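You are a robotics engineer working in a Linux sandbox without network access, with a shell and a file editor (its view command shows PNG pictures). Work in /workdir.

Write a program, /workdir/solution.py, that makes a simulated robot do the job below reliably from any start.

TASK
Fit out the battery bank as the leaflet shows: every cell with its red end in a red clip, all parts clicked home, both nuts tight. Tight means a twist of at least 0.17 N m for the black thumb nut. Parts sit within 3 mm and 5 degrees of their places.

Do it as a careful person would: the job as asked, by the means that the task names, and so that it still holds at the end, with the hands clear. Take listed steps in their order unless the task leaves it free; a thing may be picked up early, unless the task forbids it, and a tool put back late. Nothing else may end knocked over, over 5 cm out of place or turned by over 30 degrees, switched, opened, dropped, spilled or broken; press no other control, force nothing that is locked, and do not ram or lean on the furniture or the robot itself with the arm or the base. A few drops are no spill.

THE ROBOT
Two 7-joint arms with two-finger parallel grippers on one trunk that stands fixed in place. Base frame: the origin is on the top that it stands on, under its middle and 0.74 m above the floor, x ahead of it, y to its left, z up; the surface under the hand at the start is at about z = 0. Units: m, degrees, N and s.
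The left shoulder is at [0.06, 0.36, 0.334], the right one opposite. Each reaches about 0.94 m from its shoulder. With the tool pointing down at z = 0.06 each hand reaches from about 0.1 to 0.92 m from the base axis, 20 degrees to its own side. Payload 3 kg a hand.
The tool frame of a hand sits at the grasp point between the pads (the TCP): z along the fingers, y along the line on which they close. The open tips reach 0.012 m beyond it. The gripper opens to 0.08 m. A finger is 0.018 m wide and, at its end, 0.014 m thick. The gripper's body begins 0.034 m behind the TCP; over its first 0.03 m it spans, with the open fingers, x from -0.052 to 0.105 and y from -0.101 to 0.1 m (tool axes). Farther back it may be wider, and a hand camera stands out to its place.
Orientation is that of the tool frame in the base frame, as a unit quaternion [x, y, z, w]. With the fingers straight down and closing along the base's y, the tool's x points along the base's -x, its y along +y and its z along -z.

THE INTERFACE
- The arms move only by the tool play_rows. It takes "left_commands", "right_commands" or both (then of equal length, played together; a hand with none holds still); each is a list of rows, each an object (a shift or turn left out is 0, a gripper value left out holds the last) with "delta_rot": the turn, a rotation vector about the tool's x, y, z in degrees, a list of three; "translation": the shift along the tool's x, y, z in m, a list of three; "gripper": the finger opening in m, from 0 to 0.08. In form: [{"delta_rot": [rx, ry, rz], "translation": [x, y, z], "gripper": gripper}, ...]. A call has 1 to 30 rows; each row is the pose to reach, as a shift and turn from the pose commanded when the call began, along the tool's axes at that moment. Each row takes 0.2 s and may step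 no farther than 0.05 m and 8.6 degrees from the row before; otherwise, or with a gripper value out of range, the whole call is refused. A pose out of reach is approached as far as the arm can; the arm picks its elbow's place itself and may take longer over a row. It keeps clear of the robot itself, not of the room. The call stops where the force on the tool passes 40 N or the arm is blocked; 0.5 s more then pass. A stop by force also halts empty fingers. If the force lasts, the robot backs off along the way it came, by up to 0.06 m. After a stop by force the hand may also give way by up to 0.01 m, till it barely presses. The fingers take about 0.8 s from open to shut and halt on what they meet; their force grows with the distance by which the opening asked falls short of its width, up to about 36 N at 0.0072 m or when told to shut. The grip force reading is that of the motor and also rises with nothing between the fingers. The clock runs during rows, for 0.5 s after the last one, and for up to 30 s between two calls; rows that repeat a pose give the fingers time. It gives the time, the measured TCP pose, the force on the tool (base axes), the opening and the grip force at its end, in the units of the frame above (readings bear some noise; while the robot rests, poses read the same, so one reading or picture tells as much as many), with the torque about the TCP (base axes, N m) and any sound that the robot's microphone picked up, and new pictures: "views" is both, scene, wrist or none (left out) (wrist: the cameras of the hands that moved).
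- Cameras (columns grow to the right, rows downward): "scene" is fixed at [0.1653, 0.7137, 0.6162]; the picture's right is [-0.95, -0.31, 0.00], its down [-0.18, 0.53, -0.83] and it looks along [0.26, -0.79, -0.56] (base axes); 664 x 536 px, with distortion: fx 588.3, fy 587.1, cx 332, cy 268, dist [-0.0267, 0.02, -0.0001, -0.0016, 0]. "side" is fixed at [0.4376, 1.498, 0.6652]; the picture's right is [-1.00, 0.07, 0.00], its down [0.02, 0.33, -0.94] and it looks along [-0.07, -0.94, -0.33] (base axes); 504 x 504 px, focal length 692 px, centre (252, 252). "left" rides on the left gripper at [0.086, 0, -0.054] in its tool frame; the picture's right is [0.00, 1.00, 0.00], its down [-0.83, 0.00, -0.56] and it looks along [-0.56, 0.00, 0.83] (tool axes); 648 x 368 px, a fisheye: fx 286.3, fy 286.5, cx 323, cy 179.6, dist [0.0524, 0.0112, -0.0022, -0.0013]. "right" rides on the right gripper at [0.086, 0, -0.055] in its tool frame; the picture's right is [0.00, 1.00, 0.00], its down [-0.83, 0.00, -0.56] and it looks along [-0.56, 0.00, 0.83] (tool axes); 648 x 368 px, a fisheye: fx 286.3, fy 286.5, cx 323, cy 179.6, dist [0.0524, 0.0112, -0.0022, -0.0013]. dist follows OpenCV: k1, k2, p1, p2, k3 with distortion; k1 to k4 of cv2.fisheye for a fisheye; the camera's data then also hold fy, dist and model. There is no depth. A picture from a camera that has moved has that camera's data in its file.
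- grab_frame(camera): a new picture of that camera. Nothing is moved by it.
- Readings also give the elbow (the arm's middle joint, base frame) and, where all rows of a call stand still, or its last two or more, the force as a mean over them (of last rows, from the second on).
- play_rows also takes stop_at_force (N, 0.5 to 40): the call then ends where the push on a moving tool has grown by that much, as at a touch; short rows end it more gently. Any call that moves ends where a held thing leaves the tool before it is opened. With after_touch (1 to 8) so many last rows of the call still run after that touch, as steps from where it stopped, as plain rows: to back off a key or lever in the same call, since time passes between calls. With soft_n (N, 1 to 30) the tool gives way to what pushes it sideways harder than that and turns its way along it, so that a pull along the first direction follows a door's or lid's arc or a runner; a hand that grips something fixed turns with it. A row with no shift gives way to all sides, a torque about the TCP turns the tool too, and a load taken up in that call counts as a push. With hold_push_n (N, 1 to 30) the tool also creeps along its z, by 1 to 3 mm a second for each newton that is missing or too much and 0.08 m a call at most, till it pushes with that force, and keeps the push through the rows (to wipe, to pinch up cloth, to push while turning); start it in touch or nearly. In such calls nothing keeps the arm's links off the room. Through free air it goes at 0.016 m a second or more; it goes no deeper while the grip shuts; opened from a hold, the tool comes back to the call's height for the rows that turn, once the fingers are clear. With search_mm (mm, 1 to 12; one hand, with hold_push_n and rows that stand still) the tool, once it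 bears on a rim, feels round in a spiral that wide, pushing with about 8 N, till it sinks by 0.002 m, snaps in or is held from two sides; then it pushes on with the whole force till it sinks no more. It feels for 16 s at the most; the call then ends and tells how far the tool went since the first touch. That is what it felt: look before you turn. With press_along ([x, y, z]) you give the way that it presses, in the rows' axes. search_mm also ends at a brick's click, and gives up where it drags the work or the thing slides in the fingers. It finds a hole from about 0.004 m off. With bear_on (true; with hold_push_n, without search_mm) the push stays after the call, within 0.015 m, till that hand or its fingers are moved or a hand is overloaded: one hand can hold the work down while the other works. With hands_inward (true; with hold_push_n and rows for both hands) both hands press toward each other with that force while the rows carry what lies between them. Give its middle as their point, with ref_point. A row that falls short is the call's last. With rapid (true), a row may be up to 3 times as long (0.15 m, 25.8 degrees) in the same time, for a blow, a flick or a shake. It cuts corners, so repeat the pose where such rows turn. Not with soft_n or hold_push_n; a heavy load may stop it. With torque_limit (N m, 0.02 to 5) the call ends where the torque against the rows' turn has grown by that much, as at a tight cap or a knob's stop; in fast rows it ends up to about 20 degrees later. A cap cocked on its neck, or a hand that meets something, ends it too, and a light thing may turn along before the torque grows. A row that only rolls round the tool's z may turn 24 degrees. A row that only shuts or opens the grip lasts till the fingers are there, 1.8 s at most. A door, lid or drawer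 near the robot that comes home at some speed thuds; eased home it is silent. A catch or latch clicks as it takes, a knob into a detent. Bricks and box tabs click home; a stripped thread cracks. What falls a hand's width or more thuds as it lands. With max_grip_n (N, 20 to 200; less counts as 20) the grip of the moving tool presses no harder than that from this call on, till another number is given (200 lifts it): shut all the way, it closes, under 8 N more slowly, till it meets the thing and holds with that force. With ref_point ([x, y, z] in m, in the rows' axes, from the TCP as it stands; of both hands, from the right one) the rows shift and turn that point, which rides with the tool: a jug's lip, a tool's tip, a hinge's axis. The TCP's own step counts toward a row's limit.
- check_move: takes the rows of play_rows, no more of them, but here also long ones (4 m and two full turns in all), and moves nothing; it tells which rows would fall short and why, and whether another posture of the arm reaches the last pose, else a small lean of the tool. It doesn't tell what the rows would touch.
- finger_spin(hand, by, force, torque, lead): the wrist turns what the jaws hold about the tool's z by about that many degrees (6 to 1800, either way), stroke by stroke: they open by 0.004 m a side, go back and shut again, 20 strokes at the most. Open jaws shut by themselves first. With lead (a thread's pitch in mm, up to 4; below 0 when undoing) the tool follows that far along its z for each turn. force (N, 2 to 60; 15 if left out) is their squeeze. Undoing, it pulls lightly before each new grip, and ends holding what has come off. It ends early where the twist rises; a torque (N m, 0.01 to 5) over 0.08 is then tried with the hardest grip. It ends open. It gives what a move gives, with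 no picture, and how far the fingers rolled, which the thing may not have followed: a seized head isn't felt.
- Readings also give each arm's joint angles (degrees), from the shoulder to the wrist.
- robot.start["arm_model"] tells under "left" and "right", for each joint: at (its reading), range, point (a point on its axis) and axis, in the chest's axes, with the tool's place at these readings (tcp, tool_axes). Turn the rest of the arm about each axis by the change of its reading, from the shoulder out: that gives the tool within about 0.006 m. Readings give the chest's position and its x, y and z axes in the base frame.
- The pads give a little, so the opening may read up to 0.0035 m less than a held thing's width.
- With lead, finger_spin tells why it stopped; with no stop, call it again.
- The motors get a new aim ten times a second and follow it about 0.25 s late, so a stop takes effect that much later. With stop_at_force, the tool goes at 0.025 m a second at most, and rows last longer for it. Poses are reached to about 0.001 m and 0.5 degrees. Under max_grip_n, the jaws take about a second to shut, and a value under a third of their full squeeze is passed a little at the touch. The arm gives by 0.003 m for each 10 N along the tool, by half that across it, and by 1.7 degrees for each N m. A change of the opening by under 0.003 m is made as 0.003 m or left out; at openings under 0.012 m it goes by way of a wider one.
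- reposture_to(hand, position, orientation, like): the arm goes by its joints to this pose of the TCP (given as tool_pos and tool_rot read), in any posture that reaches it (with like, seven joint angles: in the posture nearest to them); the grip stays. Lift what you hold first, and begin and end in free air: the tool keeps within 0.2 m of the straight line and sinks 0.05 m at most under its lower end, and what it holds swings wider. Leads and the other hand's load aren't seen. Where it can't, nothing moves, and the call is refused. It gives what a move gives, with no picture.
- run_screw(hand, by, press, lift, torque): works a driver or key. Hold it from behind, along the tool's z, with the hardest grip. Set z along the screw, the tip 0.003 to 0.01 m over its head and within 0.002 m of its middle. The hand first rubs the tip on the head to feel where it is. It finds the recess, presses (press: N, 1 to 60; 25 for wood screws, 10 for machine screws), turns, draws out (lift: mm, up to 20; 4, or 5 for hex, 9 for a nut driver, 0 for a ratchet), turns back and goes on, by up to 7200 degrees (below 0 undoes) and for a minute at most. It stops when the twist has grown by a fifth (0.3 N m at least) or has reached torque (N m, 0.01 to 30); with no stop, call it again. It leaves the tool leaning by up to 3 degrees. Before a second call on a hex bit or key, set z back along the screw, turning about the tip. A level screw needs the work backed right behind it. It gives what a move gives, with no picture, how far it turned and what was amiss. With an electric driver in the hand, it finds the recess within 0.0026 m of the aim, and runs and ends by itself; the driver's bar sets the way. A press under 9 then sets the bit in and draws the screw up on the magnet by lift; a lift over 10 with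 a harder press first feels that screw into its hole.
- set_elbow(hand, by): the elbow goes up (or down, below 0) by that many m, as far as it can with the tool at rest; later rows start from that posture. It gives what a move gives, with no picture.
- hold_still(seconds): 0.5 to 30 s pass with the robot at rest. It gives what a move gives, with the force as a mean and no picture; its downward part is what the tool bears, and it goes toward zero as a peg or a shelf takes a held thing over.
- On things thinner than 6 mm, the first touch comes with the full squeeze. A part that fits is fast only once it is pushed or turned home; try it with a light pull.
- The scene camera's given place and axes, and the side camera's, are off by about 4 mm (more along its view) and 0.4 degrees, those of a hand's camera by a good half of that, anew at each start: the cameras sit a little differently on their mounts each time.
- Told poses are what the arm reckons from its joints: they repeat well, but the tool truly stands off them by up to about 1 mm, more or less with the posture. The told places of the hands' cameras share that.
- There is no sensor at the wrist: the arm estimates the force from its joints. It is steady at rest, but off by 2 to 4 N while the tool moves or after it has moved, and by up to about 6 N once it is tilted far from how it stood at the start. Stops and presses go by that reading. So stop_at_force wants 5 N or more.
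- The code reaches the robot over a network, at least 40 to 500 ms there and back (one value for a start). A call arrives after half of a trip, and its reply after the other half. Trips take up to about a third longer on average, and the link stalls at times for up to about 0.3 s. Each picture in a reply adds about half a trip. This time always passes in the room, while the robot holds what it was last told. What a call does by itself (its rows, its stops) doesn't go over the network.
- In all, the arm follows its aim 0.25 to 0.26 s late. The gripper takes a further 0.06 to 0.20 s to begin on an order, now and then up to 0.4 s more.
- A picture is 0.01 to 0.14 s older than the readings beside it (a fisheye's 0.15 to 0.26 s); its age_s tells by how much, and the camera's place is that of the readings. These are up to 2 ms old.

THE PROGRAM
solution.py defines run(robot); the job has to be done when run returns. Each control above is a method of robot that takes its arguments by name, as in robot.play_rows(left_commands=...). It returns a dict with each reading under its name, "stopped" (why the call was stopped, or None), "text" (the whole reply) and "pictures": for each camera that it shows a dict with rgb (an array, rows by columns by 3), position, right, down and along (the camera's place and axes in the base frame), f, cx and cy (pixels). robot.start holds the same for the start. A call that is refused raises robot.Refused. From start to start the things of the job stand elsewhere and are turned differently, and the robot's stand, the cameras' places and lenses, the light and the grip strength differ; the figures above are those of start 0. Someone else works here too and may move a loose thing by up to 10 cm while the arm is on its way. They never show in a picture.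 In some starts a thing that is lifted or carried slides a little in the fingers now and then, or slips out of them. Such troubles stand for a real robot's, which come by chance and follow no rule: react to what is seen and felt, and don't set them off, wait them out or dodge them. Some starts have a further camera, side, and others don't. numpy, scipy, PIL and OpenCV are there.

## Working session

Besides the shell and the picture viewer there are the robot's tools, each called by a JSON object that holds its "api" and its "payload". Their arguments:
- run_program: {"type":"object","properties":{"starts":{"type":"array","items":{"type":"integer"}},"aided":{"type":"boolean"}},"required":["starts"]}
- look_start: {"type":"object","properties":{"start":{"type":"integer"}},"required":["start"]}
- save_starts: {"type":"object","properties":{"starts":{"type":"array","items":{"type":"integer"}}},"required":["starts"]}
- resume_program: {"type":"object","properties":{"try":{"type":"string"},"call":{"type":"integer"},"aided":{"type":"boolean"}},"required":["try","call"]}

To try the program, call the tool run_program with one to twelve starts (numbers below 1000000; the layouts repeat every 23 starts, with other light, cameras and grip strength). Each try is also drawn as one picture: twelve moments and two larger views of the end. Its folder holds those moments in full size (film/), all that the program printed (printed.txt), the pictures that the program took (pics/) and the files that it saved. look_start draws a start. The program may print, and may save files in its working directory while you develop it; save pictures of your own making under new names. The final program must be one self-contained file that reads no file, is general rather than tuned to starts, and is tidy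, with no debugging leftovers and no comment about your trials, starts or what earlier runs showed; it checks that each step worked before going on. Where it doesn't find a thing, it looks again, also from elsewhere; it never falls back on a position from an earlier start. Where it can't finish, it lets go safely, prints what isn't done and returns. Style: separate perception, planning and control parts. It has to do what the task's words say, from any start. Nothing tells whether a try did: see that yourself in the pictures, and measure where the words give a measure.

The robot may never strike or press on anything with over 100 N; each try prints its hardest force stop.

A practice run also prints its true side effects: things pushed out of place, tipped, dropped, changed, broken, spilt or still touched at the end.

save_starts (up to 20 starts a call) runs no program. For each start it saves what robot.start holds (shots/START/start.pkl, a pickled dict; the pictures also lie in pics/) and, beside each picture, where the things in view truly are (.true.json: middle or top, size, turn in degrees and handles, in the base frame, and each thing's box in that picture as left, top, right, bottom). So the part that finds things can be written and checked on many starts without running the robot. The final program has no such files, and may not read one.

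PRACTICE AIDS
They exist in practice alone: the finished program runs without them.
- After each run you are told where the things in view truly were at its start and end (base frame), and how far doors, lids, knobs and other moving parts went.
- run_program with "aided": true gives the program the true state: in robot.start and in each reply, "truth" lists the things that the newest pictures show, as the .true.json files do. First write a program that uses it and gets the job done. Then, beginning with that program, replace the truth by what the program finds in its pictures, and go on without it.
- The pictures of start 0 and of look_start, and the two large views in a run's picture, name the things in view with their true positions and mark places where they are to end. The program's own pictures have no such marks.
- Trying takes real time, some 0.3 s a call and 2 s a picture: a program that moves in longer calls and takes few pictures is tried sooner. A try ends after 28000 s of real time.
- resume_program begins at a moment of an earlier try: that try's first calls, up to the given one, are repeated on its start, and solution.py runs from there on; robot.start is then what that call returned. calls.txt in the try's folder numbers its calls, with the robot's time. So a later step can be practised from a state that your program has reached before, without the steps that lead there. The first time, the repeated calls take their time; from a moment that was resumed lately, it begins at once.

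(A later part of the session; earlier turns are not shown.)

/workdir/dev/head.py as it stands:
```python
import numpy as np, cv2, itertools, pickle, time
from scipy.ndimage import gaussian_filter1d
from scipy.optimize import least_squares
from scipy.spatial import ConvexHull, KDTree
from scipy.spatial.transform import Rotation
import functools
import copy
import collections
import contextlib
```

```bash
cd /workdir; cat src/40_kinematics.py src/42_clearance.py src/44_routes.py
```

```text
# ======================================================================================
# Planning: the arm and its clearance
# ======================================================================================

def spin(axis, angles):
    """Rotation matrices about the x (0) or z (2) axis for an array of angles in degrees."""
    a = np.radians(angles)
    i, j = (axis + 1) % 3, (axis + 2) % 3
    R = np.zeros(np.shape(a) + (3, 3))
    R[..., axis, axis] = 1
    R[..., i, i] = R[..., j, j] = np.cos(a)
    R[..., j, i] = np.sin(a)
    R[..., i, j] = -R[..., j, i]
    return R


# The posture in which an idle arm waits.
READY = np.array([0.0, -45, 0, 135, 0, 90, 0])


class ArmModel:
    """Kinematics and bulk of one arm. The left arm is the mirror image of the right one."""

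    # Per joint: offset, twist and rise (modified Denavit-Hartenberg), sign and zero of the reading.
    JOINTS = ((0, 0, 0, 1, 0), (0, -90, 0, 1, 0), (0, 90, 0.316, 1, 0), (0.0825, 90, 0, -1, 0),
              (-0.0825, -90, 0.384, 1, 0), (0, 90, 0, -1, 180), (0.088, 90, 0, 1, 45))
    TOOL = shift(z=0.207) @ turn(EZ, 135)
    # The sixth joint's reading at which the hand's flange comes too near the forearm.
    WRIST_FOLD = -13
    # Balls that enclose the links: link, x, y, z, radius (mm). Link 0 is the foot.
    BALLS = np.array([
        (0, 6, 0, -287, 65), (0, 5, 0, -242, 66), (0, 6, 0, -217, 64), (0, -70, 0, -290, 72),
        (1, 0, 0, -180, 62), (1, 0, 0, -135, 62), (1, 0, -22, -95, 60), (1, 0, -50, -50, 58),
        (1, 0, -72, 0, 59), (1, 0, -25, 0, 60),
        (2, 0, 0, 25, 60), (2, 0, 0, 72, 59), (2, 0, -50, 50, 58), (2, 0, -95, 22, 60),
        (2, 0, -135, 0, 60), (2, 0, -178, 0, 60),
        (3, 0, 0, -100, 60), (3, 10, 10, -58, 60), (3, 48, 38, -25, 58), (3, 82, 58, 0, 57),
        (3, 82, 20, 0, 58),
        (4, 0, 0, 20, 58), (4, 0, 0, 58, 57), (4, -35, 25, 38, 58), (4, -72, 58, 10, 60),
        (4, -82, 100, 0, 60),
        (5, 0, 0, -240, 58), (5, 0, 12, -200, 58), (5, 0, 50, -160, 44), (5, 0, 75, -122, 36),
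        (5, 0, 87, -85, 34), (5, 0, 88, -48, 40), (5, 0, 82, 0, 50), (5, 0, 40, 0, 52),
        (6, 0, 0, 0, 52), (6, 45, 10, 5, 52), (6, 88, 42, 0, 50), (6, 88, 0, 0, 50),
        (6, 88, -35, 0, 48),
        (7, 0, 0, 75, 48), (7, 45, 45, 85, 34)], float)
    LINK = BALLS[:, 0].astype(int)
    RADIUS = BALLS[:, 4] * MM

    def __init__(self, start, hand):
        model = start["arm_model"][hand]
        self.limits = np.array(model["range"], float)
        self.limits[5, 0] = max(self.limits[5, 0], self.WRIST_FOLD)
        self.shoulder = np.array(start["chest position"]) + model["point"][0]
        self.mirror = np.array([1.0, -1.0 if hand == "left" else 1.0, 1.0])

    def forward(self, joints):
        """Tool frames (n, 4, 4) and ball centres (n, m, 3) for rows of joint angles."""
        joints = np.atleast_2d(joints)
        R = np.tile(np.eye(3), (len(joints), 1, 1))
        p = np.zeros((len(joints), 3))
        links = [(R, p)]
        for i, (offset, lean, rise, sign, zero) in enumerate(self.JOINTS):
            R = R @ spin(0, lean)
            p = p + R @ np.array([offset, 0, rise])
            R = R @ spin(2, sign * joints[:, i] + zero)
            links.append((R, p))
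        balls = np.stack([links[k][1] + links[k][0] @ (ball[1:4] * MM)
                          for k, ball in zip(self.LINK, self.BALLS)], 1)
        tools = np.tile(np.eye(4), (len(joints), 1, 1))
        tools[:, :3, :3] = R @ self.TOOL[:3, :3] * np.outer(self.mirror, self.mirror)
        tools[:, :3, 3] = (p + R @ self.TOOL[:3, 3]) * self.mirror + self.shoulder
        return tools, balls * self.mirror + self.shoulder

    def tool(self, joints):
        return self.forward(joints)[0][0]

    def spare(self, joints):
        """Degrees left to the nearest joint limit."""
        return np.minimum(joints - self.limits[:, 0], self.limits[:, 1] - joints).min(-1)

    def postures(self, tool, step=3.0, spare=3.0):
        """All postures that reach a tool frame, solved in closed form for a range of wrist rolls."""
        mirrored = frame((tool[:3, 3] - self.shoulder) * self.mirror,
                         tool[:3, :3] * np.outer(self.mirror, self.mirror)) @ inv(self.TOOL)
        q7 = np.arange(self.limits[6, 0] + spare, self.limits[6, 1] - spare, step)
        R = mirrored[:3, :3] @ spin(2, -(q7 + 45))
        wrist = mirrored[:3, 3] - self.JOINTS[6][0] * R[:, :, 0]
        R6 = R @ spin(0, -90)
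        upper, lower = complex(-0.0825, -0.316), complex(-0.0825, 0.384)
        cosine = (abs(upper) ** 2 + abs(lower) ** 2 - (wrist ** 2).sum(1)) / (2 * abs(upper * lower))
        q4 = np.degrees(np.angle(lower / upper) % (2 * np.pi) - np.arccos(np.clip(cosine, -1, 1)))
        back = upper * np.exp(1j * np.radians(q4)) - lower
        seen = -np.einsum("nij,ni->nj", R6, wrist)
        sine = seen[:, 2] / (back.real + 1e-12)
        good = np.tile((abs(cosine) < 1) & (abs(sine) < 1), 2)
        q5 = np.degrees(np.arcsin(np.clip(sine, -1, 1)))
        q5 = np.r_[q5, 180 - q5][good]
        q4, q7, back, seen, R6 = (np.concatenate([v, v])[good] for v in (q4, q7, back, seen, R6))
        t6 = np.degrees(np.arctan2(back.imag, back.real * np.cos(np.radians(q5)))
                        - np.arctan2(seen[:, 1], seen[:, 0]))
        R3 = R6 @ spin(2, -t6) @ spin(0, -90) @ spin(2, -q5) @ spin(0, 90) @ spin(2, q4) @ spin(0, -90)
        q1 = np.degrees(np.arctan2(R3[:, 1, 2], R3[:, 0, 2]))
        q2 = np.degrees(np.arccos(np.clip(R3[:, 2, 2], -1, 1)))
        q3 = np.degrees(np.arctan2(R3[:, 2, 1], -R3[:, 2, 0]))
        joints = np.r_[np.c_[q1, q2, q3, q4, q5, 180 - t6, q7],
                       np.c_[q1 + 180, -q2, q3 + 180, q4, q5, 180 - t6, q7]]
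        joints = (joints - self.limits[:, 0]) % 360 + self.limits[:, 0]
        return joints[self.spare(joints) >= spare]

    def follow(self, joints, tools):
        """The joints along a row of tool frames, moving as little as can be; None if they do not get there."""
        path = []
        for tool in tools:
            for _ in range(6):
                frames = self.forward(joints + np.r_[np.zeros((1, 7)), np.eye(7) * 0.01])[0]
                error = untwist(inv(frames[0]) @ tool)
                if np.abs(error).max() < 3e-4:
                    break
                steps = inv(frames[0]) @ frames[1:]
                jacobian = np.c_[steps[:, :3, 3], steps[:, 2, 1], steps[:, 0, 2], steps[:, 1, 0]].T / 0.01
                joints = joints + np.clip(np.linalg.lstsq(jacobian, error, rcond=None)[0], -15, 15)
            else:
                return None
            path.append(joints)


FINGER_REACH = 0.012
FULL_OPENING = 0.08
# The hand in its tool frame (mm): x, y and z spans, and the room that each piece wants round it.
# The fingers' pieces are given for one finger, with y from its pad.
HAND_PIECES = (((-19, 19), (-101, 101), (-60, -34), 4), ((-24, 24), (-101, 101), (-96, -55), 4),
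               ((-54, -20), (-20, 20), (-88, -37), 4), ((72, 110), (-18, 18), (-82, -42), 4),
               ((20, 80), (-10, 10), (-100, -60), 4))
FINGER_PIECES = (((-9, 9), (0, 14), (-7, 12), 0), ((-9, 9), (2, 20), (-15, -7), 0.5),
                 ((-10.5, 10.5), (2, 26), (-34, -15), 0.5))
# The gaps that the robot keeps: between links, from a hand to its own arm or a column, and from a hand to the other arm.
LINK_GUARD, OWN_GUARD, OTHER_GUARD = 0.022, 0.020, 0.030
# The camera pole between the arms (base frame, mm).
POLE = [box_mm(np.eye(4), (-48, 48), (-48, 48), (0, 90)), box_mm(np.eye(4), (-112, 72), (-38, 38), (80, 115)),
        box_mm(shift(z=0.1) @ turn(EY, -12), (-28, 28), (-28, 28), (0, 560))]
# Where the arms have no business: round the pole's top, overhead and behind the robot.
OFF_LIMITS = [box_mm(np.eye(4), (-500, 60), (-190, 190), (640, 1500)), box_mm(np.eye(4), (-1500, 1500), (-1500, 1500), (950, 1500)),
              box_mm(np.eye(4), (-1500, -380), (-1500, 1500), (0, 1500))]


def hand_boxes(opening, grown=True):
    """The hand's boxes in its tool frame for one or many openings, as a rule grown by the room that they want."""
    spans = np.array([piece[:3] for piece in HAND_PIECES + FINGER_PIECES * 2], float) * MM
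    room = np.array([piece[3] for piece in HAND_PIECES + FINGER_PIECES * 2]) * MM * grown
    side = np.repeat([0, 1, -1], [len(HAND_PIECES), len(FINGER_PIECES), len(FINGER_PIECES)])
    boxes = np.zeros(np.shape(opening) + (len(spans), 5, 3))
    boxes[..., :3, :] = np.eye(3)
    boxes[..., 3, :] = spans.mean(2)
    boxes[..., 3, 1] = side * (boxes[..., 3, 1] + np.asarray(opening)[..., None] / 2)
    boxes[..., 4, :] = np.diff(spans)[..., 0] / 2 + room[:, None]
    return boxes


def placed(boxes, frames):
    """Boxes (m, 5, 3) or (n, m, 5, 3) carried by frames (n, 4, 4)."""
    boxes = np.broadcast_to(boxes, (len(frames),) + np.shape(boxes)[-3:])
    out = boxes @ frames[:, None, :3, :3].swapaxes(-1, -2)
    out[..., 3, :] += frames[:, None, :3, 3]
    out[..., 4, :] = boxes[..., 4, :]
    return out


def point_gaps(points, boxes):
    """The distance from each point (..., 3) to each box (m, 5, 3); below 0 inside it."""
    axes = boxes[:, :3].reshape(-1, 3)
    local = (points @ axes.T).reshape(points.shape[:-1] + (len(boxes), 3))
    over = np.abs(local - np.einsum("mij,mj->mi", boxes[:, :3], boxes[:, 3])) - boxes[:, 4]
    return np.sqrt((np.maximum(over, 0) ** 2).sum(-1)) + np.minimum(over.max(-1), 0)


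def box_gaps(a, b):
    """For pairs of boxes: the widest gap along any separating axis; below 0 where they overlap."""
    R = a[:, :3] @ b[:, :3].swapaxes(1, 2)
    size = np.abs(R)
    t = np.einsum("nij,nj->ni", a[:, :3], b[:, 3] - a[:, 3])
    ha, hb = a[:, 4], b[:, 4]
    faces_a = np.abs(t) - ha - np.einsum("nij,nj->ni", size, hb)
    faces_b = np.abs(np.einsum("nij,ni->nj", R, t)) - hb - np.einsum("nij,ni->nj", size, ha)
    p, q = [1, 2, 0], [2, 0, 1]
    edges = (np.abs(t[:, q, None] * R[:, p] - t[:, p, None] * R[:, q])
             - ha[:, p, None] * size[:, q] - ha[:, q, None] * size[:, p]
             - hb[:, None, p] * size[:, :, q] - hb[:, None, q] * size[:, :, p])
    length = np.sqrt(np.maximum(1 - R ** 2, 0))
    edges = np.where(length > 0.05, edges / np.maximum(length, 0.05), -1)
    return np.maximum(np.maximum(faces_a.max(1), faces_b.max(1)), edges.max((1, 2)))


def least_gaps(movers, fixed, enough=0.03):
    """For each set of boxes (n, k, 5, 3): its least gap to any fixed box, up to the gap that is enough."""
    gaps = np.full(len(movers), enough)
    if len(fixed) and len(movers):
        reach, middle = np.linalg.norm(movers[..., 4, :], axis=-1), movers[..., 3, :].mean((0, 1))
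        fixed = fixed[point_gaps(middle, fixed) < (np.linalg.norm(movers[..., 3, :] - middle, axis=-1) + reach).max() + enough]
        row, piece, other = np.nonzero(point_gaps(movers[..., 3, :], fixed) - reach[..., None] < enough)
        np.minimum.at(gaps, row, box_gaps(movers[row, piece], fixed[other]))
    return gaps


def floor_gaps(movers):
    """For each set of boxes: the height of its lowest corner."""
    return (movers[..., 3, 2] - (np.abs(movers[..., :3, 2]) * movers[..., 4, :]).sum(-1)).min(-1)


def ball_gaps(movers, centres, radii):
    """For each set of boxes (n, k, 5, 3): its least gap to balls (m, 3) or to its own balls (n, m, 3)."""
    local = (centres[..., None, :, :] - movers[..., 3:4, :]) @ movers[..., :3, :].swapaxes(-1, -2)
    over = np.maximum(np.abs(local) - movers[..., 4:5, :], 0)
    return (np.sqrt((over ** 2).sum(-1)) - radii).min((1, 2))


def foot_boxes(model):
    under = frame(model.shoulder * [1, 1, 0])
    return [box_mm(under, (-155, 20), (-96, 96), (0, 22)), box_mm(under, (0, 60), (-62, 62), (0, 22))]


class Space:
    """What one arm has to keep clear of: boxes, its own column and the balls of the other arm.

    Room beyond the guards that the robot keeps anyway counts several times over.
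    """

    LINK_ROOM = 0.008
    hand_guard = OWN_GUARD
    MOVING = ArmModel.LINK >= 2
    COLUMN = (ArmModel.LINK <= 1) & (ArmModel.BALLS[:, 3] < -100)
    TRUNK, FOREARM = ArmModel.LINK <= 2, ArmModel.LINK >= 5
    BEHIND_WRIST = (ArmModel.LINK <= 4) | ((ArmModel.LINK == 5) & (ArmModel.BALLS[:, 3] < -60))

    def __init__(self, model, boxes, balls=np.zeros((0, 4))):
        self.model = model
        self.balls = np.r_[np.c_[model.forward(READY)[1][0], model.RADIUS][self.COLUMN], balls]
        self.other_balls = balls
        self.boxes = np.array(list(boxes) + POLE + OFF_LIMITS + foot_boxes(model))
        tops = self.boxes[:, 3, 2] + (np.abs(self.boxes[:, :3, 2]) * self.boxes[:, 4]).sum(1)
        self.tall = self.boxes[tops > 0.045]

    def beside(self, model, joints, load):
        """This space with another arm standing in it; load is that arm's boxes in its tool frame."""
        tools, balls = model.forward(joints)
        space = Space(self.model, list(placed(load, tools)[0]) + foot_boxes(model), np.c_[balls[0], model.RADIUS])
        space.balls[-len(model.RADIUS):, 3] += OTHER_GUARD - OWN_GUARD
        space.boxes, space.tall = np.r_[self.boxes, space.boxes], np.r_[self.tall, space.tall]
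        return space

    def tight(self):
        """This space without the margin on the robot's own guard, for slow straight moves that may fall short."""
        space = copy.copy(self)
        space.hand_guard = OWN_GUARD - 0.005
        return space

    def hand_room(self, tools, load, enough=0.03):
        """The clearance of a hand's boxes (in its tool frame) at each of the tool frames."""
        movers = placed(load, tools)
        room = np.minimum(least_gaps(movers, self.boxes, enough), floor_gaps(movers))
        return np.minimum(room, 2 * (ball_gaps(movers, self.balls[:, :3], self.balls[:, 3]) - self.hand_guard))

    def link_room(self, joints, load):
        """The clearance of the arm's links, and of the hand from the arm itself, for each posture."""
        tools, balls = self.model.forward(joints)
        radius = self.model.RADIUS
        centres, size = balls[:, self.MOVING], radius[self.MOVING]
        room = (np.minimum(point_gaps(centres, self.tall).min(2), centres[..., 2] - 0.045) - size).min(1) - self.LINK_ROOM
        apart = np.linalg.norm(balls[:, self.TRUNK, None] - balls[:, None, self.FOREARM], axis=-1)
        gaps = (apart - radius[self.TRUNK, None] - radius[self.FOREARM]).min((1, 2))
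        if len(self.other_balls):
            apart = np.linalg.norm(centres[:, :, None] - self.other_balls[:, :3], axis=-1)
            gaps = np.minimum(gaps, (apart - size[:, None] - self.other_balls[:, 3]).min((1, 2)))
        own = ball_gaps(placed(load, tools), balls[:, self.BEHIND_WRIST], radius[self.BEHIND_WRIST])
        return np.min([room, 4 * (gaps - LINK_GUARD), 2 * (own - self.hand_guard)], 0)

    def room(self, joints, load):
        return np.minimum(self.link_room(joints, load), self.hand_room(self.model.forward(joints)[0], load))


def surroundings(board, leaflet):
    """The boxes of the walls, of the things nearby and of the leaflet, or of all the room that it may stand in."""
    half = LEAFLET_WIDTH / 2 + 5
    boxes = [box_mm(board, *zone) for zone in KEEP_OUT]
    if leaflet is None:
        stand = board @ shift(0.225, -0.05) @ turn(EY, LEAFLET_LEAN)
        return boxes + [box_mm(stand, (-3, 160), (-half - 110, half + 110), (0, LEAFLET_HEIGHT + 4))]
    return boxes + [box_mm(leaflet, (0, 160), (-half, half), (0, 6)),
                    box_mm(leaflet @ turn(EY, LEAFLET_LEAN), (-3, 14), (-half, half), (0, LEAFLET_HEIGHT + 4))]


# How far the hand may move for one degree of each joint (m), and the seconds that a degree costs.
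LEVERS = np.radians([0.7, 0.7, 0.5, 0.5, 0.25, 0.25, 0.13])
PACE = np.array([1.0, 1.0, 1.0, 1.0, 0.7, 0.7, 0.6]) / 25


def effort(a, b):
    """A measure of how long the arm takes from one posture to another."""
    steps = np.abs(np.subtract(b, a)) * PACE
    return steps.max(-1) + 0.15 * steps.sum(-1)


class Router:
    """Finds a way through free air as postures to be passed on straight lines in joint space."""

    def __init__(self, space, load, start, goal, room, random):
        self.space, self.load, self.ends, self.room = space, load, np.array([start, goal]), room
        self.end_room = space.room(self.ends, load) - 0.002
        self.random = random

    def free(self, joints):
        """Whether all these postures have room; near its ends a way may have as little as they have."""
        away = np.abs(joints[:, None] - self.ends) @ LEVERS
        wanted = np.minimum((self.end_room + 0.08 * away).min(1), self.room)
        return (self.space.room(joints, self.load) >= wanted).all()

    def clear(self, a, b):
        line = np.linspace(a, b, int(np.abs(b - a) @ LEVERS / 0.025) + 3)[1:]
        return self.free(line[len(line) // 2 % 7::7]) and self.free(line)

    def route(self, straight=True):
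        start, goal = self.ends
        way = [start, goal] if straight and self.clear(start, goal) else self.over_one() or self.grown()
        return way and self.hops(way)

    def over_one(self):
        """A way over one posture, drawn from the middle of the straight way toward the ready posture."""
        start, goal = self.ends
        middles = start + (goal - start) * self.random.random((60, 1))
        pull = self.random.random((60, 1)) * np.array([0.3, 1, 1, 1, 0.7, 0.7, 0])
        middles += (READY - middles) * pull + self.random.normal(size=(60, 7)) * 12
        middles = middles[self.space.model.spare(middles) > 6]
        middles = middles[self.space.room(middles, self.load) > 1.5 * self.room]
        for middle in sorted(middles, key=lambda q: effort(start, q) + effort(q, goal))[:25]:
            if self.clear(start, middle) and self.clear(middle, goal):
                return [start, middle, goal]
        return None

    def grown(self):
        """A way found by two random trees that grow toward each other."""
        trees = [[[self.ends[0]]], [[self.ends[1]]]]
        low, high = self.space.model.limits.T

        def grow(tree, target, limit):
            branch = min(tree, key=lambda way: effort(way[-1], target))
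            tip = branch[-1] + (target - branch[-1]) * min(1, limit / (effort(branch[-1], target) + 1e-9))
            if not self.clear(branch[-1], tip):
                return None
            tree.append(branch + [tip])
            return tree[-1]

        for attempt in range(400):
            side = attempt % 2
            centre = READY if attempt % 3 == 0 else trees[side][self.random.integers(len(trees[side]))][-1]
            target = np.clip(centre + self.random.normal(size=7) * 35, low + 6, high - 6)
            mine = grow(trees[side], target, np.exp(self.random.uniform(-1.6, 1)))
            other = mine and grow(trees[1 - side], mine[-1], np.inf)
            if other:
                return self.shortened((mine + other[-2::-1])[::1 - 2 * side])
        return None

    def shortened(self, way):
        kept, at = [way[0]], 0
        while at < len(way) - 1:
            at = next(k for k in range(len(way) - 1, at, -1) if k == at + 1 or self.clear(way[at], way[k]))
            kept.append(way[at])
        return kept

    def hops(self, way):
        """The way's postures after the first, with more put in where the tool would swing wide or dip."""
        hops = []
        for a, b in zip(way, way[1:]):
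            points = self.space.model.forward(np.linspace(a, b, 13))[0][:, :3, 3]
            swing = np.linalg.norm(points - np.linspace(points[0], points[-1], 13), axis=1).max()
            if swing > 0.15 or points[:, 2].min() < points[[0, -1], 2].min() - 0.03:
                hops += self.hops([a, (a + b) / 2, b])
            else:
                hops.append(b)
        return hops
```

```bash
cd /workdir; cat dev/feas.py dev/z1.py; cat /tmp/feas1.txt | cut -c1-260; cat dev/pb.sh
```

```text
from ld import *
def world(i):
    B=pickle.load(open(f'cal/{i}.pkl','rb'))[0]; bench=make_bench(i,B); P=pickle.load(open(f'cal/q{i}.pkl','rb'))
    for n,T in P.items(): bench.loose.append(Thing(KINDS[n],T))
    S=pickle.load(open(f'cal/s{i}.pkl','rb'))
    for t in data(i)['truth']:
        k=KINDS[t['name']]; c=np.array(t['centre']); a=np.radians(t['yaw']); d=np.array([np.cos(a),np.sin(a),0])
        if k is COVER: bench.loose.append(Thing(k,aimed(c*[1,1,0],EZ,d)))
        if k is CELL:
            c[2]=0.0176 if c[2]>0.015 else 0.0106
            m=[T for n,T,cr in S if n=='cell' and np.linalg.norm(T[:3,3]-c)<0.012]
            if m and m[0][:3,1]@d>0: d=-d
            bench.loose.append(Thing(k,aimed(c,EZ,-d+(0 if not m or abs(m[0][2,1])<0.1 else EZ*m[0][2,1]))))
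    for n,T,cr in S:
        if n=='nut' and cr>0.5: bench.loose.append(Thing(NUT,frame(apply(T,NUT.middle)*[1,1,0])))
    return bench
def rest(P,holds,meet):
    s=holds[0].hand[0]; lean=lean_of(holds[0].tool)
    for _ in range(4):
        if not meet: return s+'%d/%d'%(lean,lean_of(holds[-1].tool))
        s+=holds[1].hand[0]; holds,meet=P.plan([Hold(holds[1].hand,holds[1].grasp,holds[1].width)],True)
        if not holds: break
    return s+'BAD'
def study(i,only=None):
    bench=world(i); out=[]; base=_M['right'].shoulder
    for n,(kind,pl) in enumerate(STEPS):
        if only and n not in only: bench.loose=[x for x in bench.loose if x is not next((l for l in bench.loose if l.kind is kind),None)]; bench.seated.append(Thing(kind,bench.board@shift(*np.array(pl)*MM))); continue
        place=bench.board@shift(*np.array(pl)*MM); mine=[l for l in bench.loose if l.kind is kind]
        t0=time.time(); res='NONE'; l=None
        for l in mine:
            P=Planner(_M,bench.obstacles(l),{h:READY for h in HANDS},kind,place)
            pk=P.picks(l.pose); holds,meet=P.plan(pk)
            if holds: res=rest(P,holds,meet); break
        else:
          if mine:
            res='<%d'%(np.linalg.norm((l.spot-base)[:2])*1000)
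            for _ in range(4):
                P=Planner(_M,bench.obstacles(l),{h:READY for h in HANDS},kind,place); rnd=np.random.default_rng(_)
                if not any(map(P.reached_seats,HANDS)): res+=' NOSEAT'; break
                h=next(filter(P.reaches,P.picks(l.pose)),None); d=rest_for(P,h,bench.board,rnd) if h else drag_of(P,l,rnd)
                if not d: res+=' XXX(p%d @%s)'%(len(pk),(apply(inv(bench.board),l.spot)[:2]*1000).round().astype(int)); break
                if h: l.pose=d.tool@inv(d.grasp); res+=' stage%s'%(apply(inv(bench.board),l.spot)[:2]*1000).round().astype(int)
                else: d,st=d; l.pose=moved(l.pose,st); res+=' %s%d%s:%d'%(d.hand[0],lean_of(d.tool).round(),'o' if d.opening else '',np.linalg.norm(st)*1000)
                P=Planner(_M,bench.obstacles(l),{h:READY for h in HANDS},kind,place); holds,meet=P.plan(P.picks(l.pose))
                if holds: res+=' '+rest(P,holds,meet); break
            else: res+=' XXX'
            res+='>'
        bench.loose=[x for x in bench.loose if x is not l]; bench.seated.append(Thing(kind,place))
        if res[0]=='<' or res=='NONE' or len(res.rstrip('0123456789/'))>3 or time.time()-t0>12: out.append('%s:%s%s'%(kind.name[:2]+kind.name.split()[-1][:1],res,'[%.0f]'%(time.time()-t0) if time.time()-t0>5 else ''))
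    print(i,' '.join(out),flush=True)
from ld import _M
if __name__=='__main__':
    for i in map(int,sys.argv[1:]): study(i)
from feas import *
from feas import _M
np.set_printoptions(precision=0)
i=int(sys.argv[1]); n=int(sys.argv[2])
bench=world(i); bench.loose=[]
for kind,pl in STEPS[:n]: bench.seated.append(Thing(kind,bench.board@shift(*np.array(pl)*MM)))
kind,pl=STEPS[n]; place=bench.board@shift(*np.array(pl)*MM); P=Planner(_M,bench.obstacles(),{h:READY for h in HANDS},kind,place)
print(place[:3,3]*1000,len(P.seat_holds))
seen=set()
for h in P.seat_holds:
    if h.family in seen: continue
    seen.add(h.family); sp=P.spaces[h.hand]; load=hand_boxes(h.opening)
    Q=sp.model.postures(h.tool,1.5,2.5); hr=sp.hand_room(np.array([h.tool,h.hover]),load)*1000
    Q2=Q[Q[:,3]>40] if len(Q) else Q
    lr=sp.link_room(Q2,load)*1000 if len(Q2) else [-999]
    print(h.hand[0],'z',h.tool[:3,2]*100,'x',h.tool[:3,0]*100,'w',round(h.width*1000),'n',len(Q),len(Q2),'q4max',Q[:,3].max().round() if len(Q) else None,'hand',hr,'link',round(max(lr)),P.reaches(h))
10 grf:<204 stage[163 125] lrl14/15>[9] blf:<312 NOSEAT>
4 cec:<372 l40:20 lr45/0>[15] yef:<131 XXX(p4 @[-150 -112])>[22] blf:<511 stage[ 229 -426] rlr0/29>[13]
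17 pur:<154 r36:211 rlr0/0>[31] yef:<524 r0:44 XXX(p0 @[ 151 -169])> blf:rlrlrBAD[8] isl:rlr7/15[15]
9 yef:<486 stage[227 247] lrlrlBAD>[10] orf:<133 r36o:212 rlr0/14>[14] blf:rlrlrBAD
21 yef:<125 r36o:212 rl14/0>[14] grf:<481 r0:20 rl14/0>[5] blf:rlrlrBAD
2 yef:<305 r0:212 stage[160  83] lrl0/0>[17] grf:<348 r0:92 rlr30/30>[8] orf:<160 stage[157  67] lrl14/0>[14] isl:rlrlrBAD
3 nun:NONE grf:<115 r36o:211 rl14/0>[15]
14 orf:<507 r0:84 rlr15/29>[8]
8 nun:<599 r36:108 r14/14>[14] blr:<169 r6:212 rlr0/0>[35] blf:rlrlrBAD
7 pur:<136 r39:211 rl15/29>[13] grf:rlrlrBAD
1 isl:<147 r36:100 rl22/0>[27]
12 orf:<114 r52o:76 rl29/15>[16] blf:<231 r6:28 rlr0/0>[37] isl:<445 r0:76 rl7/0>
13 blr:<212 r8:11 rl14/0>[42] orf:<157 r4:52 rl29/14>[20]
16 orf:<119 r46o:123 rl14/0>[12]
19 pur:<141 r45:196 rl14/0>[18] blf:<385 r8:92 rl15/0>[11]
22 blr:<151 r36:76 rlr45/0>[37] grf:<123 r54o:164 lr14/0>[14] blf:<224 r6:28 rlr15/0>[34]
0 
5 grf:<305 l13o:140 rlr0/0>[17]
6 
11 cec:<649 r6:212 r0/0>[18] yef:<249 l4:140 lrl10/0>[11] blf:<399 r4:100 rl29/14>[6]
15 blr:<151 r38:180 rl14/0>[18] yef:<311 stage[ 153 -179] lr14/0>[12] orf:<144 l24o:132 lr30/14>[18]
18 yef:<131 r38o:212 rl29/15>[14]
20 
#!/bin/bash
# pb.sh "DO-expression" GO_ON : practice build with tracer
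cd /workdir; (cat dev/head.py src/[1-8]*.py; echo; echo "DO=list(${1:-range(18)}); GO_ON=${2:-0}; CAP=${CAP:-2400}"; cat dev/probe.py $3) > solution.py; python -m pyflakes solution.py 2>/dev/null | head; python -c "import solution"
```

```bash
cd /workdir; cat src/50_control.py src/52_crew.py src/56_handling.py
```

```text
# ======================================================================================
# Control: one arm
# ======================================================================================

class Trouble(Exception):
    """A step did not go as it should, and may be tried again."""


class Missing(Trouble):
    """A part is not where it was thought to be."""


class Impasse(Exception):
    """A step cannot be done."""


# How the arm gives (N/m).
STIFFNESS = 2800


def as_list(values):
    return [float(v) for v in values]


class Arm:
    """One arm with its hand and camera."""

    def __init__(self, robot, hand):
        self.robot, self.hand = robot, hand
        self.model = ArmModel(robot.start, hand)
        self.part = self.hold = None
        self.sounds = ""
        self.read(robot.start)
        self.mount = inv(self.pose) @ View(robot.start["pictures"][hand]).pose

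    def read(self, reply, aim=None):
        """Takes in a reply. The arm stands off the pose that it aims at only while it presses on something."""
        hand = self.hand
        self.pose = frame(reply[hand + "_tool_pos"], Rotation.from_quat(reply[hand + "_tool_rot"]).as_matrix())
        self.joints, self.width = np.array(reply[hand + "_joint angles"]), reply[hand + "_width"]
        self.force, self.stopped = np.array(reply[hand + "_ft_force"]), reply.get("stopped") or ""
        self.sounds += str(reply.get("heard") or "")
        self.aim = aim if aim is not None and not self.stopped and np.linalg.norm(self.force) > 5 else self.pose

    @property
    def part_pose(self):
        return self.pose @ inv(self.hold.grasp)

    @property
    def load(self):
        """The boxes of the hand and of what it holds, in the tool frame."""
        return loaded(self.part, self.hold.grasp, self.width) if self.part else hand_boxes(self.width)

    def grips(self, width):
        """Whether the shut fingers are as far apart as a thing of this width keeps them."""
        return -0.004 < self.width - width < 0.002

    def hop(self, joints):
        """Goes to a posture by the joints; tells whether the robot took the order."""
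        aim = self.model.tool(joints)
        try:
            self.read(self.robot.reposture_to(hand=self.hand, position=as_list(aim[:3, 3]), like=as_list(joints),
                                              orientation=as_list(Rotation.from_matrix(aim[:3, :3]).as_quat())))
        except self.robot.Refused:
            return False
        return True

    def play(self, steps, opening=None, **options):
        """Plays rows given as twists from the present aim."""
        rows = [{"translation": as_list(step[:3]), "delta_rot": as_list(np.degrees(step[3:]))} for step in steps]
        if opening is not None:
            rows[0]["gripper"] = float(opening)
        aim = None if "hold_push_n" in options else self.aim @ twist(steps[-1])
        try:
            self.read(self.robot.play_rows(**{self.hand + "_commands": rows}, **options), aim)
        except self.robot.Refused as refusal:
            raise Trouble(f"the {self.hand} arm refused a move") from refusal

    def line(self, *legs, pace=4, **options):
        """Moves the tool along straight legs, each a pose and a speed (m/s), turning by the pace (degrees a row) at most.

        Tells why it stopped short, if it did.
        """
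        poses = [self.aim]
        for tool, speed in legs:
            start, step = poses[-1], untwist(inv(poses[-1]) @ tool)
            count = int(max(np.linalg.norm(step[:3]) / (0.2 * speed), np.linalg.norm(step[3:]) / np.radians(pace), 0.05) + 0.95)
            poses += [start @ twist(step * (k + 1) / count) for k in range(count)]
        for first in range(1, len(poses), 30):
            rows = poses[first:first + 30]
            self.play([untwist(inv(self.aim) @ pose) for pose in rows], **options)
            distance, angle = gap(self.pose, rows[-1])
            if not self.stopped and (distance > 0.003 + np.linalg.norm(self.force) / STIFFNESS or angle > 4):
                self.stopped, self.aim = "it fell short", self.pose
            if self.stopped:
                break
        return self.stopped

    def grip(self, opening):
        self.play([np.zeros(6)], opening)

    def feel_for_hole(self, reach, push):
        """Bears straight down and feels round in a spiral till what the hand holds sinks in."""
        self.play([np.zeros(6)] * 3, hold_push_n=push, search_mm=reach / MM, press_along=as_list(-self.pose[2, :3]))

    def spin(self, degrees, torque, pitch):
        """Turns what lies between the fingers down a thread, and lets go; returns how far the fingers rolled."""
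        reply = self.robot.finger_spin(hand=self.hand, by=float(degrees), force=15, torque=torque, lead=pitch / MM)
        self.read(reply)
        return reply.get("fingers rolled", 0)

    def look(self):
        view = View(self.robot.grab_frame(camera=self.hand)["pictures"][self.hand], self.hand, self.pose)
        view.pose = view.tool @ self.mount
        return view


# ======================================================================================
# Control: both arms over the bench
# ======================================================================================

class Crew:
    """Moves the two arms, one at a time, clear of each other and of what stands on the bench."""

    def __init__(self, robot):
        self.arms = {hand: Arm(robot, hand) for hand in HANDS}
        self.models = {hand: arm.model for hand, arm in self.arms.items()}
        self.feet = POLE + [b for model in self.models.values() for b in foot_boxes(model)]
        self.bench = None
        self.random = np.random.default_rng(1)

    def other(self, arm):
        return self.arms[OTHER[arm.hand]]

    def space(self, arm, other_joints=None):
        """The room for free moves; they pass over the height of any loose part, seen or not."""
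        other, bench = self.other(arm), self.bench
        boxes = bench.obstacles() + [box_mm(bench.board, *WORK_AREA, (0, TALLEST_PART))] if bench else []
        return Space(arm.model, boxes).beside(other.model, other.joints if other_joints is None else other_joints, other.load)

    def travel(self, arm, goal):
        """Takes an arm through free air to a posture, with as much room as there is."""
        space = self.space(arm)
        for attempt, room in enumerate((0.018, 0.018, 0.011, 0.011, 0.006, 0.006)):
            router = Router(space, arm.load, arm.joints, goal, room, self.random)
            hops = router.route(straight=attempt != 1)
            if hops and self.hop_along(arm, router, hops):
                return
        raise Trouble(f"the {arm.hand} arm has no way to where it is needed")

    @staticmethod
    def hop_along(arm, router, hops):
        """Tells whether the arm got through all hops. One that the robot refuses is halved, or if short, made by rows."""
        for _ in range(len(hops) + 12):
            if not hops or not router.clear(arm.joints, hops[0]):
                break
            if not arm.hop(hops[0]):
                if effort(arm.joints, hops[0]) > 0.4:
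                    hops.insert(0, (arm.joints + hops[0]) / 2)
                    continue
                arm.line((arm.model.tool(hops[0]), 0.08))
                if "force" not in arm.stopped and (arm.stopped or np.abs(arm.joints - hops[0]).max() > 15):
                    return False
            if arm.stopped:
                raise Trouble(f"the {arm.hand} arm was stopped on its way")
            hops.pop(0)
        return not hops

    def park(self, arm):
        if np.abs(arm.joints - READY)[:6].max() > 4:
            self.travel(arm, np.r_[READY[:6], np.clip(arm.joints[6], -45, 45)])

    def look_at(self, target, distance, rise, earlier=(), hands=HANDS):
        """Takes a picture of a spot from a new side, with whichever hand gets there best."""
        for _ in range(3):
            options = []
            for arm in (self.arms[hand] for hand in hands):
                cost, posture = viewpoint(self.space(arm, READY), arm.mount, arm.load, arm.joints, target, distance, rise,
                                          [view.pose for view in earlier], self.random)
                if posture is not None:
                    options.append((cost + 0.45 * effort(np.r_[self.other(arm).joints[:6], 0], READY), posture, arm))
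            if options:
                _, posture, arm = min(options, key=lambda option: option[0])
                with contextlib.suppress(Trouble):
                    self.park(self.other(arm))
                    self.travel(arm, posture)
                    return self.look(arm)
        return None

    def look(self, arm):
        """A picture from where the hand is, with what is known to stand in its way."""
        view = arm.look()
        view.hands = [b for a in self.arms.values()
                      for b in placed(hand_boxes(a.hold.width + 0.005 if a.part else a.width, False), a.pose[None])[0]]
        view.balls = np.concatenate([np.c_[a.model.forward(a.joints)[1][0], ArmModel.RADIUS][ArmModel.LINK < (7 if a is arm else 8)]
                                     for a in self.arms.values()])
        if self.bench:
            self.bench.furnish(view)
        return view


# ======================================================================================
# Control: taking, passing on and setting down parts
# ======================================================================================

# Speeds of the tool (m/s): near things, and where it may touch them.
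NEAR, CREEP = 0.06, 0.009
# The push (N) that tells of a touch, and the opening below which shut fingers hold nothing.
TOUCH, EMPTY = 7, 0.0006


class Handler:
    """Carries out holds on one kind of part."""

    def __init__(self, crew, kind, place):
        self.crew, self.bench, self.kind, self.place = crew, crew.bench, kind, place
        self.barred, self.doubted = set(), []

    def planner(self, *without):
        joints = {hand: arm.joints for hand, arm in self.crew.arms.items()}
        return Planner(self.crew.models, self.bench.obstacles(*without), joints, self.kind, self.place, self.barred)

    @contextlib.contextmanager
    def trying(self, hold):
        """A hold that gives trouble is not planned again."""
        try:
            yield self.crew.arms[hold.hand]
        except Trouble:
            self.barred.add(hold.family)
            raise

    def come_to(self, hold, posture, alone=True):
        with self.trying(hold) as arm:
            if alone:
                self.crew.park(self.crew.other(arm))
            if not arm.part and abs(arm.width - hold.opening) > 0.0015:
                arm.grip(hold.opening)
            self.crew.travel(arm, posture)
        return arm

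    def last_look(self, arm, thing):
        """Where a thing is as this arm reckons, from just before it; one found again where it was missed is trusted."""
        view = self.crew.look(arm)
        if all(np.linalg.norm(thing.spot - spot) > 0.003 for spot in self.doubted) and not shows(view, thing):
            self.doubted.append(thing.spot)
            raise Missing(f"the {thing.kind.name} is no longer where it was")
        return fit_shifted(view, thing.kind.shape, thing.pose, np.array([0.0015, 0.0015, 0.0006]))[0]

    def close_on(self, hold, pose):
        """Goes in round a part at this pose and shuts the fingers; backs out again if that fails."""
        tool = pose @ hold.grasp
        with self.trying(hold) as arm:
            arm.line((moved(tool, hold.way * 0.8), NEAR), (moved(tool, hold.way * 0.1), NEAR), (tool, 2 * CREEP), stop_at_force=TOUCH + 1)
            short = (inv(tool) @ arm.pose)[:3, 3]
            if np.linalg.norm(short) < 0.002:
                arm.grip(0.0)
                if arm.grips(hold.width):
                    arm.part, arm.hold = self.kind, Hold(arm.hand, hold.grasp @ shift(short[0], 0, short[2]), hold.width)
                    return arm
                arm.grip(hold.opening)
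            arm.line((moved(tool, hold.way), NEAR))
            raise Missing(f"the {arm.hand} hand got no hold of the {self.kind.name}")

    def let_go(self, arm, hold):
        """Opens the fingers and backs away by the way of the hold."""
        arm.grip(hold.opening)
        arm.part = arm.hold = None
        first = hold.way * 0.3 if abs(arm.pose[2, 1]) < 0.1 else -arm.pose[:3, 2] * 0.014
        arm.line((moved(arm.pose, first), NEAR / 2), (moved(arm.pose, hold.way), NEAR))

    def feel_hold(self, arm):
        if not arm.grips(arm.hold.width):
            raise Trouble(f"the {self.kind.name} has slipped out of the {arm.hand} hand")

    def check_hold(self, arm):
        """Looks how the part lies in the hand now; returns the picture."""
        self.feel_hold(arm)
        view = self.crew.look(arm)
        pose, _ = fit_held(self.kind, view, arm.pose, arm.hold.grasp, self.crew.random)
        arm.hold = Hold(arm.hand, inv(pose) @ arm.pose, arm.hold.width)
        return view

    def pick(self, thing, hold):
        arm = self.come_to(hold, hold.path[0])
        pose = self.last_look(arm, thing)
        self.bench.forget(thing.spot, self.kind.radius + 0.015)
        self.close_on(hold, pose)
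        self.bench.loose.remove(thing)
        arm.line((moved(arm.pose, hold.way * 0.25), NEAR / 2), (moved(arm.pose, hold.way), NEAR))

    def pass_on(self, giving, taking):
        """Hands the part over, unless it turns out to have slid so far that the holds no longer fit."""
        giver = self.come_to(giving, giving.path[-1])
        self.check_hold(giver)
        taking = self.planner().taking_anew(giver.hold, taking, giver.part_pose)
        if not taking:
            return
        taker = self.come_to(taking, taking.path[0], alone=False)
        self.feel_hold(giver)
        pose, _ = fit_shifted(self.crew.look(taker), self.kind.shape, giver.part_pose, np.full(3, 0.0012))
        try:
            self.close_on(taking, pose)
        except Trouble:
            self.barred.add(bearing_of(inv(giver.hold.grasp) @ taking.grasp))
            raise
        self.let_go(giver, giving)

    def set_down(self, arm):
        """Lowers what a hand holds till it touches an open part of the bench, and leaves it there."""
        hold = rest_for(self.planner(), arm.hold, self.bench.board, self.crew.random)
        if not hold:
            raise Trouble(f"there is no room to put the {self.kind.name} down")
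        self.come_to(hold, hold.path[0])
        arm.line((hold.tool, 2 * CREEP), stop_at_force=TOUCH)
        self.bench.forget(arm.pose[:3, 3], 0.08)
        self.bench.loose.append(Thing(self.kind, arm.part_pose))
        self.let_go(arm, hold)

    def touch(self, thing, hold):
        """Sets a fingertip on top of a thing."""
        arm = self.come_to(hold, hold.path[0])
        tool = moved(hold.tool, (self.last_look(arm, thing) - thing.pose)[:3, 3])
        with self.trying(hold):
            arm.line((moved(tool, hold.way * 0.5), NEAR), (moved(tool, EZ * 0.005), NEAR / 2), stop_at_force=TOUCH)
            if not arm.stopped:
                arm.line((moved(tool, -EZ * 0.006), CREEP), stop_at_force=TOUCH - 1)
            if "force" not in arm.stopped or np.linalg.norm((arm.pose - tool)[:3, 3]) > 0.006:
                arm.line((moved(tool, hold.way), NEAR))
                raise Trouble(f"the {arm.hand} hand did not come to rest on the {thing.kind.name}")
        return arm

    def drag(self, thing, hold, stroke):
        """Draws a part over the bench under a fingertip, in pieces that each start gently."""
        arm = self.touch(thing, hold)
        start, along, length = arm.pose, unit(stroke), np.linalg.norm(stroke)
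        pressed, went = moved(start, -EZ * 0.002), 0.0
        for _ in range(6):
            ramp = [(min(went + way, length), speed) for way, speed in ((0.002, 0.004), (0.008, 0.008), (0.08, 0.02))]
            arm.line((moved(pressed, along * went), CREEP), *[(moved(pressed, along * way), speed) for way, speed in ramp],
                     stop_at_force=25)
            went = (arm.pose - start)[:3, 3] @ along
            if went > length - 0.004 or (arm.stopped and "force" not in arm.stopped):
                break
        arm.line((moved(start, along * went + EZ * 0.006), NEAR / 2), (moved(start, along * went + hold.way), NEAR))
        self.bench.forget(thing.spot + along * went / 2, abs(went) / 2 + thing.kind.radius + 0.015)
        thing.pose = moved(thing.pose, along * went)
```

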